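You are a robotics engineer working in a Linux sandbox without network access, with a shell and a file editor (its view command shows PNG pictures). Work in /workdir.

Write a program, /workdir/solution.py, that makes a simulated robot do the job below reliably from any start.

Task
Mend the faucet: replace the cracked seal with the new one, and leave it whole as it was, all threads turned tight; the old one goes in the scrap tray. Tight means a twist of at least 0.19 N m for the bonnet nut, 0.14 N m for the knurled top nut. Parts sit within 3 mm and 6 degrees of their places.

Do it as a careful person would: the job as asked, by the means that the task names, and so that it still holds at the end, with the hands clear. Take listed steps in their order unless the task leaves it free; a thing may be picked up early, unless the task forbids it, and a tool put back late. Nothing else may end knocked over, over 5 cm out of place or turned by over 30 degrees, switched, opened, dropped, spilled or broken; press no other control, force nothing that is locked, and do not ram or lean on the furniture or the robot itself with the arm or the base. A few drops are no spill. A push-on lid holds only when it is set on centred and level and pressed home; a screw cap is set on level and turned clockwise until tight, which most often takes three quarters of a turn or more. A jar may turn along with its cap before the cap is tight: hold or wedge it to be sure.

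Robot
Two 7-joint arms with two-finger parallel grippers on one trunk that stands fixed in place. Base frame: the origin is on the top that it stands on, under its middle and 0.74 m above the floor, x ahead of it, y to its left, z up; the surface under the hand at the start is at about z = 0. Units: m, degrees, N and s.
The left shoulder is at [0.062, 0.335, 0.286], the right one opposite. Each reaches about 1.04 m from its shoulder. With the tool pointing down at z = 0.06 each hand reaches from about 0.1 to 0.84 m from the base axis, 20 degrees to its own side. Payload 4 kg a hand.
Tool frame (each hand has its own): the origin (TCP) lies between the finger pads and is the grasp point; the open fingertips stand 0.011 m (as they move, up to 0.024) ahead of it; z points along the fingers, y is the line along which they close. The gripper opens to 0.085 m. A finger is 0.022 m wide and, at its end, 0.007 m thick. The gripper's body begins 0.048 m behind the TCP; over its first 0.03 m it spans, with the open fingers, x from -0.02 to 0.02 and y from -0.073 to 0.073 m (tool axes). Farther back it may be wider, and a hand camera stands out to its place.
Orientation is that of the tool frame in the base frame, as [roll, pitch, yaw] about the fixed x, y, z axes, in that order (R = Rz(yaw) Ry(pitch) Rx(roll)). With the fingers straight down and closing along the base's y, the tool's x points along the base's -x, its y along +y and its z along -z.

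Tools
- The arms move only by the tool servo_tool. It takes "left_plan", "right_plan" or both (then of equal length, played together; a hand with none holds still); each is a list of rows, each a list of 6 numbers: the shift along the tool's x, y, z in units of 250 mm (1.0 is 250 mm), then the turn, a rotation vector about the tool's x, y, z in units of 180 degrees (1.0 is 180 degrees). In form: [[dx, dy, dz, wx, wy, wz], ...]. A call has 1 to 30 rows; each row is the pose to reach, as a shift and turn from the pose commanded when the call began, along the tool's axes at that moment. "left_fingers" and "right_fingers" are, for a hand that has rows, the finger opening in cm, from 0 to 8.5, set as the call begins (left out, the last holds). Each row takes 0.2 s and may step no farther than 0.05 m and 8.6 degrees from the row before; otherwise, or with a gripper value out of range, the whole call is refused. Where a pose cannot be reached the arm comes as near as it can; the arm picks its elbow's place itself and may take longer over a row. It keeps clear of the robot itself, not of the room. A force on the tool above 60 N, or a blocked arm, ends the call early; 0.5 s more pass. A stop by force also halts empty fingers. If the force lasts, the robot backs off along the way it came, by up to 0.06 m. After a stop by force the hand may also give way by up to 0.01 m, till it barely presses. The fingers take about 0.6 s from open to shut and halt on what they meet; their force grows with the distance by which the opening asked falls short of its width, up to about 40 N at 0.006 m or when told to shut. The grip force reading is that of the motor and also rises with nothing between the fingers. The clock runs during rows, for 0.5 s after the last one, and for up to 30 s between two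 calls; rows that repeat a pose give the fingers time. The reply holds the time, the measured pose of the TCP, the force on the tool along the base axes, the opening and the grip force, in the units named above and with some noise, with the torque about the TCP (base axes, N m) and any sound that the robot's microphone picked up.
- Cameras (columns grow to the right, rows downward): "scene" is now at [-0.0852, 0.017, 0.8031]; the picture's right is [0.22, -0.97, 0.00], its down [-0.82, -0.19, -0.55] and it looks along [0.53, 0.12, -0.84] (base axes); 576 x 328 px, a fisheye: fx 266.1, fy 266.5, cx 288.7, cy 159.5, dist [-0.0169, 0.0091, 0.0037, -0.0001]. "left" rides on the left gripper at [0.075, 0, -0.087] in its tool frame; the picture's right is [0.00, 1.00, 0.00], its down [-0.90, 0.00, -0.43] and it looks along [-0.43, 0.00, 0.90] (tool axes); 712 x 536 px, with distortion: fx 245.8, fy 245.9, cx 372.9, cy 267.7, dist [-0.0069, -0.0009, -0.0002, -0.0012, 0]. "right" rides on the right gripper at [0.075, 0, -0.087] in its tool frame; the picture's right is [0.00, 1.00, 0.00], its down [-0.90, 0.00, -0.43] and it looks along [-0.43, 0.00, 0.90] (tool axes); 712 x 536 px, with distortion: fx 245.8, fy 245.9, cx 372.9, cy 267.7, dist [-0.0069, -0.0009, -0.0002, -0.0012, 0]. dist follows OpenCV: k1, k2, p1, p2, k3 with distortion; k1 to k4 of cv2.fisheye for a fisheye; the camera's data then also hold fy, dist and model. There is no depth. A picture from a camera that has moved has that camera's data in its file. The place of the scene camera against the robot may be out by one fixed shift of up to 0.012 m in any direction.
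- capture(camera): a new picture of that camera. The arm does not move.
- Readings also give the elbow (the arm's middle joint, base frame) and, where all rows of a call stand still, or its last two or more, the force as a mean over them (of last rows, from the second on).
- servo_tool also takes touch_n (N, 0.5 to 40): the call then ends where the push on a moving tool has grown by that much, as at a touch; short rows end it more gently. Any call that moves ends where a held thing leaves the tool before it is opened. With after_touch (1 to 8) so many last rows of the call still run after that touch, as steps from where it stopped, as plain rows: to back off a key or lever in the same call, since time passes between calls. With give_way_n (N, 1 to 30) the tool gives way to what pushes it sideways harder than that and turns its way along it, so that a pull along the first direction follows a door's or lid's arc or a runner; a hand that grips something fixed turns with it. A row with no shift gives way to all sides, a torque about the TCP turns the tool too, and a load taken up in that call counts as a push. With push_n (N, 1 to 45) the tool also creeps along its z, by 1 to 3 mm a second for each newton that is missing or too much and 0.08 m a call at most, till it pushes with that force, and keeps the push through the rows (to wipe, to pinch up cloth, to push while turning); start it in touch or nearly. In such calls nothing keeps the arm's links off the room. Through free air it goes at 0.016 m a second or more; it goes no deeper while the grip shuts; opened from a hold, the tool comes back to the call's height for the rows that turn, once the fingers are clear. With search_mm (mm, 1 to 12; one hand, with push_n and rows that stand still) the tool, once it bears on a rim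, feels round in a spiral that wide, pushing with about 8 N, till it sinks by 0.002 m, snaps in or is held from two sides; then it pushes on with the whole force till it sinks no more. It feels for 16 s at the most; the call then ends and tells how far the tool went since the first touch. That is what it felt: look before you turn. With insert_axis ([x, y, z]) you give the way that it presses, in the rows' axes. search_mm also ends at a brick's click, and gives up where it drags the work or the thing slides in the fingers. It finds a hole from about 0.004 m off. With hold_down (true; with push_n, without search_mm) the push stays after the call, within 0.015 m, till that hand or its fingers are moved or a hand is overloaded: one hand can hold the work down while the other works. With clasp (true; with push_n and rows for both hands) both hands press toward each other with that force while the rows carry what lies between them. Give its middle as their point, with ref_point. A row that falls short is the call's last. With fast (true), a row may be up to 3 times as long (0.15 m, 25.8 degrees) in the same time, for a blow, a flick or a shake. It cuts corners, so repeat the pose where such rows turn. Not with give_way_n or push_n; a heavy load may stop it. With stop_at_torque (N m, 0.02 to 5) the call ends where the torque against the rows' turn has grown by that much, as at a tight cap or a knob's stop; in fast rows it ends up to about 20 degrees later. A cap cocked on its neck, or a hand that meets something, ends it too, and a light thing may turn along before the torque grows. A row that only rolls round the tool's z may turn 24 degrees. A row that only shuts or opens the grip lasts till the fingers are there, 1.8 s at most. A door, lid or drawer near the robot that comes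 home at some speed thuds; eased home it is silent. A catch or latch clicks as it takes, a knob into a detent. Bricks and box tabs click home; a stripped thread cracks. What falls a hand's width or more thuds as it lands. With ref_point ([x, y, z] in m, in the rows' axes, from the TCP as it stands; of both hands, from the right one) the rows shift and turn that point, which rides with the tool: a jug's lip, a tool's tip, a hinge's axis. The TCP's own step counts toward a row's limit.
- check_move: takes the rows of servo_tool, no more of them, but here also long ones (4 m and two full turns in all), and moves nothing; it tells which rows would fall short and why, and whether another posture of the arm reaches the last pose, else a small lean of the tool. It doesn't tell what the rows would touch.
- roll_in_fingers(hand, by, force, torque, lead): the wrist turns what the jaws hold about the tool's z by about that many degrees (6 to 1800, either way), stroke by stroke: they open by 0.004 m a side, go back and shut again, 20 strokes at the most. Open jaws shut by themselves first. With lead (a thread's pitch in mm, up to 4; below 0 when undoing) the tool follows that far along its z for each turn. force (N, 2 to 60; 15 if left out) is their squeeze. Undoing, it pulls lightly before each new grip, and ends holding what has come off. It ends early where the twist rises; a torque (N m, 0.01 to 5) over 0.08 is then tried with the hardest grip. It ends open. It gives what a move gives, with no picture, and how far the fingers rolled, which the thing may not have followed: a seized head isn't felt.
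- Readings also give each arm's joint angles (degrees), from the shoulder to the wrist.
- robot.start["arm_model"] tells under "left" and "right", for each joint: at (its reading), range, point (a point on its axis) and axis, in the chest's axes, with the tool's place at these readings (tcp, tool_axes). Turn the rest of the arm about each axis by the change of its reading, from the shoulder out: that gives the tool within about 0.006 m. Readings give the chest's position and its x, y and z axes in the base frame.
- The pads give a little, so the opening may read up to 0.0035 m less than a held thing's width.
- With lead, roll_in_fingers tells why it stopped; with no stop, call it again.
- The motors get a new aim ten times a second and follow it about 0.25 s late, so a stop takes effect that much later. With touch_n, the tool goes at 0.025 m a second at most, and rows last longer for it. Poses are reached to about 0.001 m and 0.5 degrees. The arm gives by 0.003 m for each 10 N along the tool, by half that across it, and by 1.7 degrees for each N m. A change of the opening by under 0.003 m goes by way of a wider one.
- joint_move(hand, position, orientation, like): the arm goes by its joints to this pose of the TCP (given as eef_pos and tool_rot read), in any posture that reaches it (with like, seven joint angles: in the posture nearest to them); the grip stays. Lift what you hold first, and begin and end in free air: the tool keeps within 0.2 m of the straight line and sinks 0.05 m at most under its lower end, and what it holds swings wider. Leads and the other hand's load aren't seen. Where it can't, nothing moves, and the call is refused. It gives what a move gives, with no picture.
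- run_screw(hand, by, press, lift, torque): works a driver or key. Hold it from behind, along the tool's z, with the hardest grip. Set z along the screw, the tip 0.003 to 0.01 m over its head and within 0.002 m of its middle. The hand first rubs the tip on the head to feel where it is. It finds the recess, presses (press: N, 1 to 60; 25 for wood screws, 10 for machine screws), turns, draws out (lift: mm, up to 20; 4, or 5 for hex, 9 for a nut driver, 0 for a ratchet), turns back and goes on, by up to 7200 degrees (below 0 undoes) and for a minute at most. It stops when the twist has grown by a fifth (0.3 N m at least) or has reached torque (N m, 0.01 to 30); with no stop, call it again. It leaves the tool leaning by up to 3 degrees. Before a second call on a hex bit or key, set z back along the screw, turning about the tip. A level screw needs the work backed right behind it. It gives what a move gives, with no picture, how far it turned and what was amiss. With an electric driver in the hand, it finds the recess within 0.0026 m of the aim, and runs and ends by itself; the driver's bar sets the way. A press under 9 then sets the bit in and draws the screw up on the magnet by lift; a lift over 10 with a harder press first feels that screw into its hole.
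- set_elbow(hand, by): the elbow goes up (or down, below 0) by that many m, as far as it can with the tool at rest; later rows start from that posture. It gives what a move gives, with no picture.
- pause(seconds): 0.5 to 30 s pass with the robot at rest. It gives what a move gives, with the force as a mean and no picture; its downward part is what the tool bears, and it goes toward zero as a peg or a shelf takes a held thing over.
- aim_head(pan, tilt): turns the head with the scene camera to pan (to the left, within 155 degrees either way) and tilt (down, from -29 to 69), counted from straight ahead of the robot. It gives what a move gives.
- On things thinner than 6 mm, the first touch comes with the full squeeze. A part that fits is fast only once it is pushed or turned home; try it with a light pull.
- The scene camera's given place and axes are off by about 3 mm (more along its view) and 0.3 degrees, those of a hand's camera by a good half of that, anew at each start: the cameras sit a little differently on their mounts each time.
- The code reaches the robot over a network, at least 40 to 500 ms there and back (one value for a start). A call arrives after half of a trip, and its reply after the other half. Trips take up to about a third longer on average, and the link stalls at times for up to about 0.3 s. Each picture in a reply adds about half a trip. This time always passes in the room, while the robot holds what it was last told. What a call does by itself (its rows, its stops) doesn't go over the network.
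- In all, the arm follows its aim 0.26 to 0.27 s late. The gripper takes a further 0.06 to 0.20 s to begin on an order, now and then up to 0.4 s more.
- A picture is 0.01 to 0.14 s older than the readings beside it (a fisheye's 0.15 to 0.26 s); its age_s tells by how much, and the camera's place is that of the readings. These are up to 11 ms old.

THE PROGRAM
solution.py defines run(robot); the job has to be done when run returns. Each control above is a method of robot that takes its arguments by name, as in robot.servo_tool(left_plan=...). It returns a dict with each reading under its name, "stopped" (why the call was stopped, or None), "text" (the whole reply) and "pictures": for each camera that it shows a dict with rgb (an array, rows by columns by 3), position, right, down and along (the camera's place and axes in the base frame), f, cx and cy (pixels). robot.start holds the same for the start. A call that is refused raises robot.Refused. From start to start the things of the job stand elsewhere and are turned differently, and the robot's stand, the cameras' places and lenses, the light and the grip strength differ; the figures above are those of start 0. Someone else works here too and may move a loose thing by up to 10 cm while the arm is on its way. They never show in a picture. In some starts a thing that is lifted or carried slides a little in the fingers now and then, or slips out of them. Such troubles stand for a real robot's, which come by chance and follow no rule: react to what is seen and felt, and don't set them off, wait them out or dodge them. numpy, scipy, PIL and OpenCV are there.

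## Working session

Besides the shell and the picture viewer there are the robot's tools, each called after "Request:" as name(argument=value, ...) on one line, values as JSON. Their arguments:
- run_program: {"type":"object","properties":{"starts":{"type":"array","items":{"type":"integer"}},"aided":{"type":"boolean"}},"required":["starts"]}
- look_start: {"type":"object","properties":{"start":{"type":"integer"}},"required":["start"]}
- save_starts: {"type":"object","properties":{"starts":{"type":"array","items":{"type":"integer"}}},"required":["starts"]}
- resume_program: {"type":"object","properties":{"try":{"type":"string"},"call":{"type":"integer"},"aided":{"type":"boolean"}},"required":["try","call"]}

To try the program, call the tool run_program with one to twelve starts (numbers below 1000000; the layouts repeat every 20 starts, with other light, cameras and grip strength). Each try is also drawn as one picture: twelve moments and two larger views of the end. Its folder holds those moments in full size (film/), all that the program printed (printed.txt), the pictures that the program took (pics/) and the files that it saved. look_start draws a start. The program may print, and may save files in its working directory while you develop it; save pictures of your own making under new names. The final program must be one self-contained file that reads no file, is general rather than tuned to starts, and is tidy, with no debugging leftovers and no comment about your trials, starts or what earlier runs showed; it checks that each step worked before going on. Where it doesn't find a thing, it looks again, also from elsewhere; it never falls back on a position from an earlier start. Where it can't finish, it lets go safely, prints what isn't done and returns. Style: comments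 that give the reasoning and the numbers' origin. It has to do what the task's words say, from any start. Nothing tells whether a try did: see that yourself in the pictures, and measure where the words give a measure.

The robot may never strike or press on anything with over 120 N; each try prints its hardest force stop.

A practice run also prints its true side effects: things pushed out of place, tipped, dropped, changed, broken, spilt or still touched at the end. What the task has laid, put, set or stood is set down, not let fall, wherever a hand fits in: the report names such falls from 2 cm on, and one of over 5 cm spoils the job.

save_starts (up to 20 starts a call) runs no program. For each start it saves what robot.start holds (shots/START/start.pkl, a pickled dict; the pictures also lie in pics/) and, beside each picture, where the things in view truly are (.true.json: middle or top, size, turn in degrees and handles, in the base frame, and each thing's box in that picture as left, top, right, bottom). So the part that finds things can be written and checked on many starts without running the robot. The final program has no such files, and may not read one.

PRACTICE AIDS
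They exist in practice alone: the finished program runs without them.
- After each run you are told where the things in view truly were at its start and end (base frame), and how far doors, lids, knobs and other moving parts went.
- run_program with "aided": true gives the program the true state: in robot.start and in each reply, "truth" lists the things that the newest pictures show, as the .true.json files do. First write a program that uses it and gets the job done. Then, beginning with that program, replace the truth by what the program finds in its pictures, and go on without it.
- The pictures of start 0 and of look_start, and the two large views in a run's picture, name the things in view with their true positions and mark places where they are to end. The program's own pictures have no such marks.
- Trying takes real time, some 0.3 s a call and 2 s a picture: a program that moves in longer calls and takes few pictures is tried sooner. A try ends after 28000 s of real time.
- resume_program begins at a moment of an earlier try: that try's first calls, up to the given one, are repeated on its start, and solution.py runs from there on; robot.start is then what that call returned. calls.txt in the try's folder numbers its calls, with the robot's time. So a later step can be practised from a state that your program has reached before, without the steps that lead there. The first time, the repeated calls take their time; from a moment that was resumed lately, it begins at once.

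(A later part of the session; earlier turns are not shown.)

```bash
cd /workdir; wc -l src/*; cat src/a_core.py src/b_see.py
```

```text
  311 src/a_core.py
  202 src/b_see.py
  284 src/c_bench.py
  169 src/d_eyes.py
  264 src/e_hand.py
  304 src/f_job.py
 1534 total
"""Mend the faucet: take it apart, swap the cracked seal for the new one, build it up again.

The left hand does the work. Things are found by fitting their shapes to pictures; the close fits
and the threads go by touch. A part that slips or is moved is looked for and fetched again.
"""
import copy
import itertools
from contextlib import suppress
from dataclasses import dataclass
from functools import cache, cached_property

import cv2
import numpy as np
from scipy import ndimage
from scipy.spatial.transform import Rotation

UP = np.array([0.0, 0.0, 1.0])


class Mishap(Exception):
    """A step has gone wrong, and may work when it is tried again."""


class Trouble(Exception):
    """Something that the program cannot put right."""


# ---------------------------------------------------------------- geometry
# A pose is a pair: a position and a rotation matrix. Angles are in degrees.

def expm(w):
    return Rotation.from_rotvec(w, degrees=True).as_matrix()


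def logm(R):
    return Rotation.from_matrix(R).as_rotvec(degrees=True)


def rot_x(angle):
    return expm([angle, 0, 0])


def rot_y(angle):
    return expm([0, angle, 0])


def rot_z(angle):
    return expm([0, 0, angle])


def compose(a, b):
    return a[0] + a[1] @ b[0], a[1] @ b[1]


def inverse(pose):
    return -pose[1].T @ pose[0], pose[1].T


def placed(points, pose):
    return pose[0] + points @ pose[1].T


def unit(v):
    return v / (np.linalg.norm(v, axis=-1, keepdims=True) + 1e-12)


def wrap(angle):
    return (angle + 180) % 360 - 180


def bearing(v):
    return np.degrees(np.arctan2(v[1], v[0]))


def slant(v):
    """The angle between a unit vector and straight up."""
    return np.degrees(np.arccos(np.clip(v[2], -1, 1)))


def apart(a, b):
    """The distance as seen from above."""
    return np.linalg.norm(a[..., :2] - b[..., :2], axis=-1)


def at_height(p, z):
    return np.array([p[0], p[1], z])


def grid(centre, reach, step):
    ticks = np.arange(-reach, reach + step / 2, step)
    return centre + np.stack([*np.meshgrid(ticks, ticks), np.zeros((len(ticks),) * 2)], -1)


def corners(*sides):
    return np.array(list(itertools.product(*sides)))


def pointing(yaw, tilt=0.0):
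    """Tool axes for fingers that point down. The hand's camera looks along `yaw`.
    A tilt swings the fingers toward that yaw and so lowers the camera; below 0 it raises it."""
    return rot_z(yaw) @ rot_y(-tilt) @ np.diag([-1.0, 1.0, -1.0])


def yaw_of(R):
    return np.degrees(np.arctan2(-R[0, 1], R[1, 1]))


def way_out(R):
    """The way in which open fingers leave a part: as steeply up as the plane of the pads allows."""
    return unit(UP - R[2, 1] * R[:, 1])


def straight(start, p, R=None, step=0.045):
    """Poses in even steps, each within a row's limits (0.05 m, 8.6 degrees)."""
    p0, R0 = start
    R = R0 if R is None else R
    turn = wrap(yaw_of(R) - yaw_of(R0))
    lean = logm(R0.T @ rot_z(-turn) @ R)
    n = int(max(1, np.ceil(np.linalg.norm(p - p0) / step), np.ceil((abs(turn) + np.linalg.norm(lean)) / 8.3)))
    return [(p0 + (p - p0) * t, rot_z(turn * t) @ R0 @ expm(lean * t)) for t in np.arange(1, n + 1) / n]


def rolled(start, angle, step=23.5):
    """Poses that only roll about the tool's z; such a row may turn 24 degrees."""
    n = int(max(1, np.ceil(abs(angle) / step)))
    return [(start[0], start[1] @ rot_z(angle * t)) for t in np.arange(1, n + 1) / n]


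# ---------------------------------------------------------------- the arm

# Each move ends about 0.5 mm and 0.15 degrees (one sigma) off its aim.
WOBBLE = np.diag([0.0005 ** 2] * 3 + [0.15 ** 2] * 3)
WRIST_BEHIND = 0.31           # from the TCP, in the arm's model
WRIST_REACH = (0.26, 0.705)   # from the shoulder, with the elbow well inside its range
WRIST_ROLL = 165              # either way; any farther, and the arm swings its elbow to make up for it
HIGH = 0.36                   # TCP height at which the hand clears all that stands on the table
CARRY = 0.19                  # TCP height at which the hand and a small part clear the faucet's top (0.137)


def tip_ahead(width):
    """How far the fingertips stand ahead of the TCP. They ride on links of 57 mm,
    which gives the stated 11 mm when open and 24 mm when nearly shut."""
    return np.sqrt(0.0571 ** 2 - (width / 2 - 0.005) ** 2) - 0.0321


@cache
def hand_points(opening, width):
    """Points all over a hand that shuts from `opening` to `width`, in the tool frame, from its stated measures."""
    half, points = opening / 2, []
    boxes = [(0.009, (-0.011, 0.011), (half, half + 0.007), (-0.02, tip_ahead(width))),   # pad
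             (0.012, (-0.018, 0.018), (half, half + 0.03), (-0.048, -0.022)),             # its links
             (0.009, (-0.022, 0.022), (0, 0.073), (-0.055, -0.048)),                      # palm
             (0.015, (0.045, 0.105), (0, 0.045), (-0.12, -0.075)),                        # camera
             (0.025, (-0.045, 0.045), (0, 0.055), (-0.3, -0.085))]                        # wrist
    for step, *box in boxes:
        points.append(corners(*[np.linspace(low, high, int(np.ceil((high - low) / step)) + 1) for low, high in box]))
    points = np.vstack(points)
    return np.vstack([points, points * [1, -1, 1]])


def hand_outlines(width):
    """The convex pieces of the hand that its own camera sees, in the tool frame."""
    half, tip = width / 2, tip_ahead(width)
    pad = np.vstack([corners((-0.012, 0.012), (half, half + 0.009), (tip - 0.04, tip + 0.001)),
                     corners((-0.012, 0.012), [half + 0.022], [tip - 0.022])])
    links = np.vstack([corners((-0.02, 0.02), (half - 0.002, half + 0.026), [tip - 0.038]),
                       corners((-0.02, 0.02), (0.005, 0.07), [-0.065])])
    palm = corners((-0.025, 0.025), (-0.045, 0.045), (-0.065, -0.049))
    return [palm, pad, links, pad * [1, -1, 1], links * [1, -1, 1]]


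class Arm:
    """Moves one hand to poses given in the base frame.

    servo_tool counts rows from the commanded pose, which is not reported. It is carried
    along here as `aim`, and a Kalman filter ties it to the readings whenever the hand is free.
    """

    def __init__(self, robot, side):
        self.robot, self.side = robot, side
        start = robot.start
        self.shoulder = start["chest position"] + np.array(start["chest axes"]).T @ start["arm_model"][side]["point"][1]
        self.note(start)
        self.aim, self.doubt = (self.pos, self.rot), WOBBLE.copy()
        self.hold = None

    def note(self, reply):
        def reading(name):
            return np.array(reply[f"{self.side}_{name}"], float)
        self.pos, self.force, self.torque = reading("eef_pos"), reading("wrist_force"), reading("torque")
        self.rot = Rotation.from_euler("xyz", reading("tool_rot"), degrees=True).as_matrix()
        self.width = float(reading("width"))
        self.last_joint = reading("joint angles")[6] * np.sign(self.shoulder[1])  # the right arm reads mirrored

    def rows(self, poses):
        p0, R0 = self.aim
        return np.array([[*R0.T @ (p - p0) / 0.25, *logm(R0.T @ R) / 180] for p, R in poses])

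    def follow_aim(self, poses, stop, bound):
        """Works out the commanded pose after a call."""
        p, R = poses[-1]
        shift = p - self.aim[0]
        if stop and "row's line" in stop and np.linalg.norm(shift) > 1e-4:
            # After a touch the command stays on the path, as far along as the tool got.
            along = unit(shift)
            p, R = min(poses, key=lambda pose: np.linalg.norm(pose[0] - self.pos))
            p = p + along * ((self.pos - p) @ along)
            self.doubt[:3, :3] += np.outer(along, along) * 0.001 ** 2
        elif stop:
            p, R, self.doubt = self.pos, self.rot, WOBBLE.copy()
        else:
            spread = np.eye(6)
            spread[:3, 3:] = -np.cross(np.eye(3), np.radians(shift))
            self.doubt = spread @ self.doubt @ spread.T + WOBBLE * (0.02 + np.linalg.norm(shift))
            if not bound and np.linalg.norm(self.force) < 3.2:  # the spout weighs 2 N
                error = np.r_[self.pos - p, logm(self.rot @ R.T)]
                if np.linalg.norm(error[:3]) > 0.003 or np.linalg.norm(error[3:]) > 1:
                    self.doubt += 4 * np.diag(error ** 2)
                gain = self.doubt @ np.linalg.inv(self.doubt + WOBBLE)
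                fix, self.doubt = gain @ error, self.doubt - gain @ self.doubt
                p, R = p + fix[:3], expm(fix[3:]) @ R
        self.aim = (p, R)

    def play(self, poses, fingers=None, rest=1, bound=False, **guards):
        """Runs the poses, then `rest` still rows, and says whether one of the guards ended them early.
        `bound` says that the hand holds something fixed, which pulls it off its aim."""
        poses = poses + poses[-1:] * rest
        poses, later = poses[:30], poses[30:]
        opening = {} if fingers is None else {f"{self.side}_fingers": round(100 * fingers, 2)}
        reply = self.robot.servo_tool(**{f"{self.side}_plan": self.rows(poses).tolist()}, **opening, **guards)
        self.note(reply)
        stop = reply["stopped"] or ("the pose is out of reach" if "out of reach" in reply["text"] else "")
        self.follow_aim(poses, stop, bound or bool(later))
        if self.hold and self.width < self.hold.width - 0.004:
            self.hold.part.lose(self.pos, fell=True)
            self.hold = None
            raise Mishap("it has slipped out of the fingers")
        if stop and not guards or "left the tool" in stop:
            raise Mishap(stop)
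        return bool(stop) or bool(later) and self.play(later, None, 0, bound, **guards)

    def move(self, p, R=None, step=0.045, **options):
        return self.play(straight(self.aim, p, R, step), **options)

    def rise(self, z, **options):
        return self.move(at_height(self.aim[0], z), **options)

    def grip(self, opening):
        self.play([self.aim], opening, rest=0, bound=True)

    def winding_at(self, p, R):
        """How far the wrist is rolled from its middle in this pose; with the elbow up, its last joint's angle."""
        return wrap(180 - yaw_of(R) + bearing(p - self.shoulder))

    def winding(self):
        return self.last_joint + wrap(self.winding_at(*self.aim) - self.last_joint)

    def yaw_for(self, p, winding):
        return 180 + bearing(p - self.shoulder) - winding

    def drawn_in(self, p, fingers=-UP):
        """The point nearest to p, at its height, where the hand can stand with its fingers pointing this way."""
        wrist = p - WRIST_BEHIND * fingers - self.shoulder
        outward = at_height(wrist, 0)
        least, most = np.sqrt(np.maximum(0, np.square(WRIST_REACH) - wrist[2] ** 2)) + [0.001, -0.001]
        return p - outward + unit(outward) * np.clip(np.linalg.norm(outward), least, most)

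    def route(self, p, R):
        """Poses that lead from carrying height to this one. For a large turn the hand stands upright,
        swings along with the arm, and rolls at the goal, the way round that keeps the wrist within its range."""
        start = p0, R0 = at_height(self.aim[0], max(self.aim[0][2], CARRY)), self.aim[1]
        turn = wrap(yaw_of(R) - yaw_of(R0))
        swing = wrap(bearing(p - self.shoulder) - bearing(p0 - self.shoulder))
        lean = max(slant(-R0[:, 2]), slant(-R[:, 2]))
        if abs(self.winding() + swing - turn) < 180 and abs(turn) < (100 if lean < 30 else 45):
            return straight(start, p, R)
        poses = straight(start, self.drawn_in(p0), pointing(yaw_of(R0)))
        poses += straight(poses[-1], self.drawn_in(p), pointing(yaw_of(R0) + swing))
        poses += rolled(poses[-1], self.winding_at(p, R) - self.winding())
        return poses + straight(poses[-1], p, R)

    def spans(self, p, R):
        """A quick guess whether the arm gets to this pose, and to the one at carrying height over it."""
        above = at_height(p, max(p[2], CARRY))
        spans = [np.linalg.norm(q - WRIST_BEHIND * R[:, 2] - self.shoulder) for q in (above, p)]
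        return WRIST_REACH[0] < min(spans) and max(spans) < WRIST_REACH[1] and abs(self.winding_at(p, R)) < WRIST_ROLL

    def reaches(self, p, R):
        above = at_height(p, max(p[2], CARRY))
        rows = self.rows(self.route(above, R)[::3][:28] + [(above, R), (p, R)])
        for before, turn in zip(rows[:, 3:], rows[1:, 3:]):
            # check_move takes a rotation vector as it stands, so one that passes 180 degrees has to go on growing.
            turn[:] = min(turn, turn - 2 * unit(turn), key=lambda w: np.linalg.norm(w - before))
        return "fall short" not in self.robot.check_move(**{f"{self.side}_plan": rows.tolist()})["text"]

    def travel(self, p, R, **options):
        if self.aim[0][2] < CARRY - 0.003:
            self.rise(CARRY)
        self.play(self.route(p, R), **options)

    def relax(self):
        """Stands the hand upright, high over the table, and leads the joints to their plainest posture: elbow up,
        nothing twisted. Left to itself, the shoulder may have wound up to its stop while the wrist rolled to and fro."""
        p = self.drawn_in(at_height(self.aim[0], max(self.aim[0][2], HIGH)))
        R = pointing(self.yaw_for(p, 0))
        self.rise(p[2])
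        self.travel(p, R)
        plain = [-np.sign(self.shoulder[1]) * bearing(p - self.shoulder), 20, 0, 80, 0, 80, 0]
        angles = Rotation.from_matrix(R).as_euler("xyz", degrees=True)
        self.note(self.robot.joint_move(hand=self.side, position=p.tolist(), orientation=angles.tolist(), like=plain))
        self.aim, self.doubt = (self.pos, self.rot), WOBBLE.copy()


# ---------------------------------------------------------------- pictures

# Colours as (log red/green, log blue/green), counted from the table's: that cancels light and colour cast.
TINTS = {"table": (0, 0), "wood": (0.38, -0.19), "red": (0.95, -0.05), "yellow": (0.28, -0.66), "grey": (0.14, 0.15)}
# Greys are told apart by their brightness, as the log of its ratio to the table's.
SHADES = {"light": (-0.35, 9), "dark": (-9, 0.1)}


def sample(image, pixels):
    """The image's values at these (column, row) pairs, interpolated; 0 outside."""
    flat = pixels.reshape(-1, 2)
    padded = np.zeros((len(flat) // 1024 + 1, 1024, 2), np.float32)
    padded.reshape(-1, 2)[:len(flat)] = flat
    values = cv2.remap(image, padded, None, cv2.INTER_LINEAR).reshape(-1, *image.shape[2:])
    return values[:len(flat)].reshape(pixels.shape[:-1] + image.shape[2:])


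class Picture:
    """A picture, its camera, and how much each pixel looks like each material."""

    def __init__(self, shot, ground, hidden=()):
        """`ground` are points of which a good part lie on the bare table; `hidden` are outlines to leave out."""
        self.position = np.array(shot["position"])
        self.axes = np.array([shot["right"], shot["down"], shot["along"]])
        self.focal = np.array([shot["f"], shot["fy"]])
        self.centre = np.array([shot["cx"], shot["cy"]]) - 0.5  # counted from the first pixel's middle, not its corner
        self.lens, self.fisheye = np.array(shot["dist"]), shot["model"] == "fisheye"
        self.usable = np.ones(shot["rgb"].shape[:2], np.float32)
        self.usable = self.without(hidden).usable
        # The 6 grey levels keep the noise of dark pixels from showing as colour.
        red, green, blue = np.log(cv2.GaussianBlur(shot["rgb"].astype(np.float32), (0, 0), 0.6) + 6).transpose(2, 0, 1)
        self.colour = np.dstack([red - green, blue - green, green])
        self.colour -= self.table_colour(ground)
        distances = np.array([np.hypot(self.colour[..., 0] - u, self.colour[..., 1] - v) for u, v in TINTS.values()])
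        odds = np.exp((distances.min(0) - distances) / 0.04)
        self.looks = dict(zip(TINTS, odds / odds.sum(0)))
        for name, (low, high) in SHADES.items():
            inside = np.minimum(self.colour[..., 2] - low, high - self.colour[..., 2])
            self.looks[name] = self.looks["grey"] * np.clip(inside / 0.3 + 0.5, 0, 1)

    def table_colour(self, ground):
        """The table is the greenest thing in the room."""
        seen = self.at(self.colour, ground)[self.shows(ground)]
        if not len(seen):
            raise Mishap("the picture shows no table")
        greenness = -seen[:, :2].sum(1)
        first = np.median(seen[greenness >= np.percentile(greenness, 75)], 0)
        off = np.linalg.norm((seen - first)[:, :2], axis=1)
        return np.median(seen[off <= off.min() + 0.08], 0)

    def project(self, points):
        x, y, z = np.moveaxis((points - self.position) @ self.axes.T, -1, 0)
        x, y, k = x / np.maximum(z, 0.01), y / np.maximum(z, 0.01), self.lens
        if self.fisheye:
            angle = np.arctan(np.hypot(x, y) + 1e-9)
            scale = angle * np.polyval([*k[::-1], 1], angle ** 2) / np.tan(angle)
            return np.stack([x * scale, y * scale], -1) * self.focal + self.centre
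        r2 = np.minimum(x * x + y * y, 5)  # beyond the picture's corners the polynomial would fold back
        scale = 1 + r2 * (k[0] + r2 * (k[1] + r2 * k[4])) + 2 * (k[2] * y + k[3] * x)
        return np.stack([x * scale + k[3] * r2, y * scale + k[2] * r2], -1) * self.focal + self.centre

    def at(self, image, points):
        return sample(image, self.project(points))

    def shows(self, points):
        return self.at(self.usable, points) > 0.99

    def shows_bare(self, points):
        """The table's tint varies by 0.03 from place to place, and shadows only darken it."""
        colour = self.at(self.colour, points)
        return self.shows(points) & (np.hypot(colour[..., 0], colour[..., 1]) < 0.085) & (colour[..., 2] < 0.5)

    def without(self, outlines):
        """This picture, less what lies within the convex outline of each set of points, and a pixel round it."""
        rest = copy.copy(self)
        rest.usable = self.usable.copy()
        for points in outlines:
            if ((points - self.position) @ self.axes[2]).min() > 0.005:
                hull = cv2.convexHull(self.project(points).round().astype(np.int32))
                cv2.polylines(cv2.fillConvexPoly(rest.usable, hull, 0), [hull], True, 0, 2)
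        return rest


# ---------------------------------------------------------------- shapes, and where they fit a picture
# A mesh is a stack of rings of points, in m; the functions that make them take mm.

def lathe(profile, facets=24):
    """A turned part from its (radius, height), counted anticlockwise round its section."""
    angles = (np.arange(facets) + 0.5) * 2 * np.pi / facets
    return np.array([[(r * np.cos(a), r * np.sin(a), z) for a in angles] for r, z in profile]) / 1000


def sleeve(outer, inner, height):
    return lathe([(inner, 0), (outer, 0), (outer, height), (inner, height), (inner, 0), (outer, 0)])


def block(length, width, height):
    return lathe([(0, 0), (1, 0), (1, height), (0, height)], 4) * [length / 2 ** 0.5, width / 2 ** 0.5, 1]


def pipe(path, radius):
    """A pipe along these (x, z), shut at its far end."""
    path = np.array([(x, 0, z) for x, z in path]) / 1000
    circle = lathe([(radius, 0)], 12)[0]
    rings = [p + np.outer(circle[:, 0], np.cross([0, 1, 0], along)) + circle * [0, 1, 0]
             for p, along in zip(path, unit(np.gradient(path, axis=0)))]
    return np.array(rings + [np.tile(path[-1], (len(circle), 1))])


@dataclass
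class Mark:
    """A spot on a part's top (side 1) or underside (-1), which tells the two apart:
    it is darker or less green than the points beside it or, if `dark` is False, it is not."""
    side: int
    spot: tuple
    beside: np.ndarray
    dark: bool = True

    def match(self, picture, feet, turns):
        """For each pose: up to 1 if the picture shows a dark spot where it should, down to -1 if it differs."""
        points = feet[:, None] + np.einsum("nij,kj->nki", turns, np.vstack([np.divide(self.spot, 1000), self.beside]))
        brightness = picture.at(picture.colour, points) @ [-1, -1, 1]
        darkness = np.clip((brightness[:, 1:].min(1) - brightness[:, 0]) / 0.5, 0, 1)
        in_view = picture.shows(points).all(1) & (self.side * (unit(picture.position - feet) * turns[:, :, 2]).sum(1) > 0.6)
        return in_view * (2 * darkness - 1 if self.dark else -darkness)


def bore(side, z, radius, dark=True):
    return Mark(side, (0, 0, z), lathe([(radius, z)], 6)[0], dark)


class Shape:
    """A thing's look and marks, and points on the edges of its meshes with the normals of the faces that meet there."""

    def __init__(self, look, *meshes, marks=()):
        edges, rows = [], []
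        for rings in meshes:
            turned = np.roll(rings, -1, 1)
            faces = unit(np.cross(turned[1:] - rings[:-1], rings[1:] - turned[:-1]))
            edges.append(np.stack([rings[:-1], rings[1:], faces, np.roll(faces, 1, 1)], 2).reshape(-1, 4, 3))
            edges.append(np.stack([rings[1:-1], turned[1:-1], faces[:-1], faces[1:]], 2).reshape(-1, 4, 3))
        for a, b, one, other in np.vstack(edges):
            n = int(np.ceil(np.linalg.norm(b - a) / 0.007))
            if one @ other < 0.999:
                rows += [(a + (b - a) * (k + 0.5) / n, (b - a) / n, one, other) for k in range(n)]
        self.points, self.runs, self.one, self.other = np.moveaxis(np.array(rows), 1, 0)
        self.look, self.marks, self.middle = look, marks, self.points.mean(0)
        self.slices = [pair.reshape(-1, 3) for rings in meshes for pair in np.stack([rings[:-1], rings[1:]], 1)]
        self.sharp = (self.one * self.other).sum(1) < 0.8

    def match(self, picture, feet, turns, span):
        """For each pose: (agreement, length), summed over its outline and over the sharp edges within it.

        Pixels `span` to either side of an edge should differ, and along the outline the inner one
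        should have the thing's look and the outer one not. Each of the two counts up to 1.
        Hidden edges count as blank for a sixth of their length, so that a mere glimpse cannot score high.
        """
        eyes = np.einsum("nij,ni->nj", turns, picture.position - feet)
        faced = [eyes @ normals.T > (normals * self.points).sum(1) for normals in (self.one, self.other)]
        pose, edge = np.nonzero((faced[0] != faced[1]) | (faced[0] & self.sharp))
        outline = faced[0][pose, edge] != faced[1][pose, edge]
        sight = eyes[pose] - self.points[edge]
        across = np.cross(self.runs[edge], unit(sight))
        length = np.linalg.norm(across, axis=1)
        outward = np.sign((across * (self.one + self.other)[edge]).sum(1))
        across *= (outward * span * np.linalg.norm(sight, axis=1) / picture.focal[0] / (length + 1e-9))[:, None]
        sides = np.stack([self.points[edge] - across, self.points[edge] + across])
        pixels = picture.project(feet[pose] + np.einsum("nij,snj->sni", turns[pose], sides))
        colours, looks = sample(picture.colour, pixels), sample(picture.looks[self.look], pixels)
        contrast = np.linalg.norm((colours[0] - colours[1]) * [2, 2, 1], axis=1)
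        agreement = contrast / (contrast + 0.3) + outline * (looks[0] - looks[1])
        shown = sample(picture.usable, pixels).min(0) > 0.99
        sums = [np.bincount(2 * pose + outline, length * each, 2 * len(feet)) for each in (agreement * shown, np.maximum(shown, 1 / 6))]
        return np.reshape(sums, (2, -1, 2))

    def scores(self, pictures, feet, turns, span):
        """Inner edges are fainter than the outline, so they get a mean of their own; else a pose would gain by hiding them."""
        found = []
        for k in range(0, len(feet), 500):
            poses = feet[k:k + 500], turns[k:k + 500]
            agreement, length = np.mean([self.match(p, *poses, span) for p in pictures], 0)
            marks = sum(mark.match(p, *poses) for mark in self.marks for p in pictures) / len(pictures)
            found.append(agreement / (length + 0.002) @ [0.4, 0.6] + 0.12 * marks)
        return np.concatenate(found)

    def fit(self, pictures, poses, spread, spans=(4, 4, 2.5, 2.5, 1.5, 1.5, 1, 1, 1, 1)):
        """(score, pose) of the best fit near these poses, by a random search that narrows from round to round.
        `spread` is its first width along and about the base's axes."""
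        random = np.random.default_rng(0)
        feet, turns = np.reshape(poses[0], (-1, 3)), np.reshape(poses[1], (-1, 3, 3))
        for k, span in enumerate(spans):
            best = np.argsort(-self.scores(pictures, feet, turns, span))[:max(32 >> k // 2, 3)]
            chosen = np.resize(best, 256)
            steps = random.normal(size=(256, 6)) * spread * 0.72 ** k
            steps[:len(best)] = 0
            middles = feet[chosen] + turns[chosen] @ self.middle + steps[:, :3]
            turns = expm(steps[:, 3:]) @ turns[chosen]
            feet = middles - turns @ self.middle
        scores = self.scores(pictures, feet, turns, spans[-1])
        return scores.max(), (feet[scores.argmax()], turns[scores.argmax()])
```

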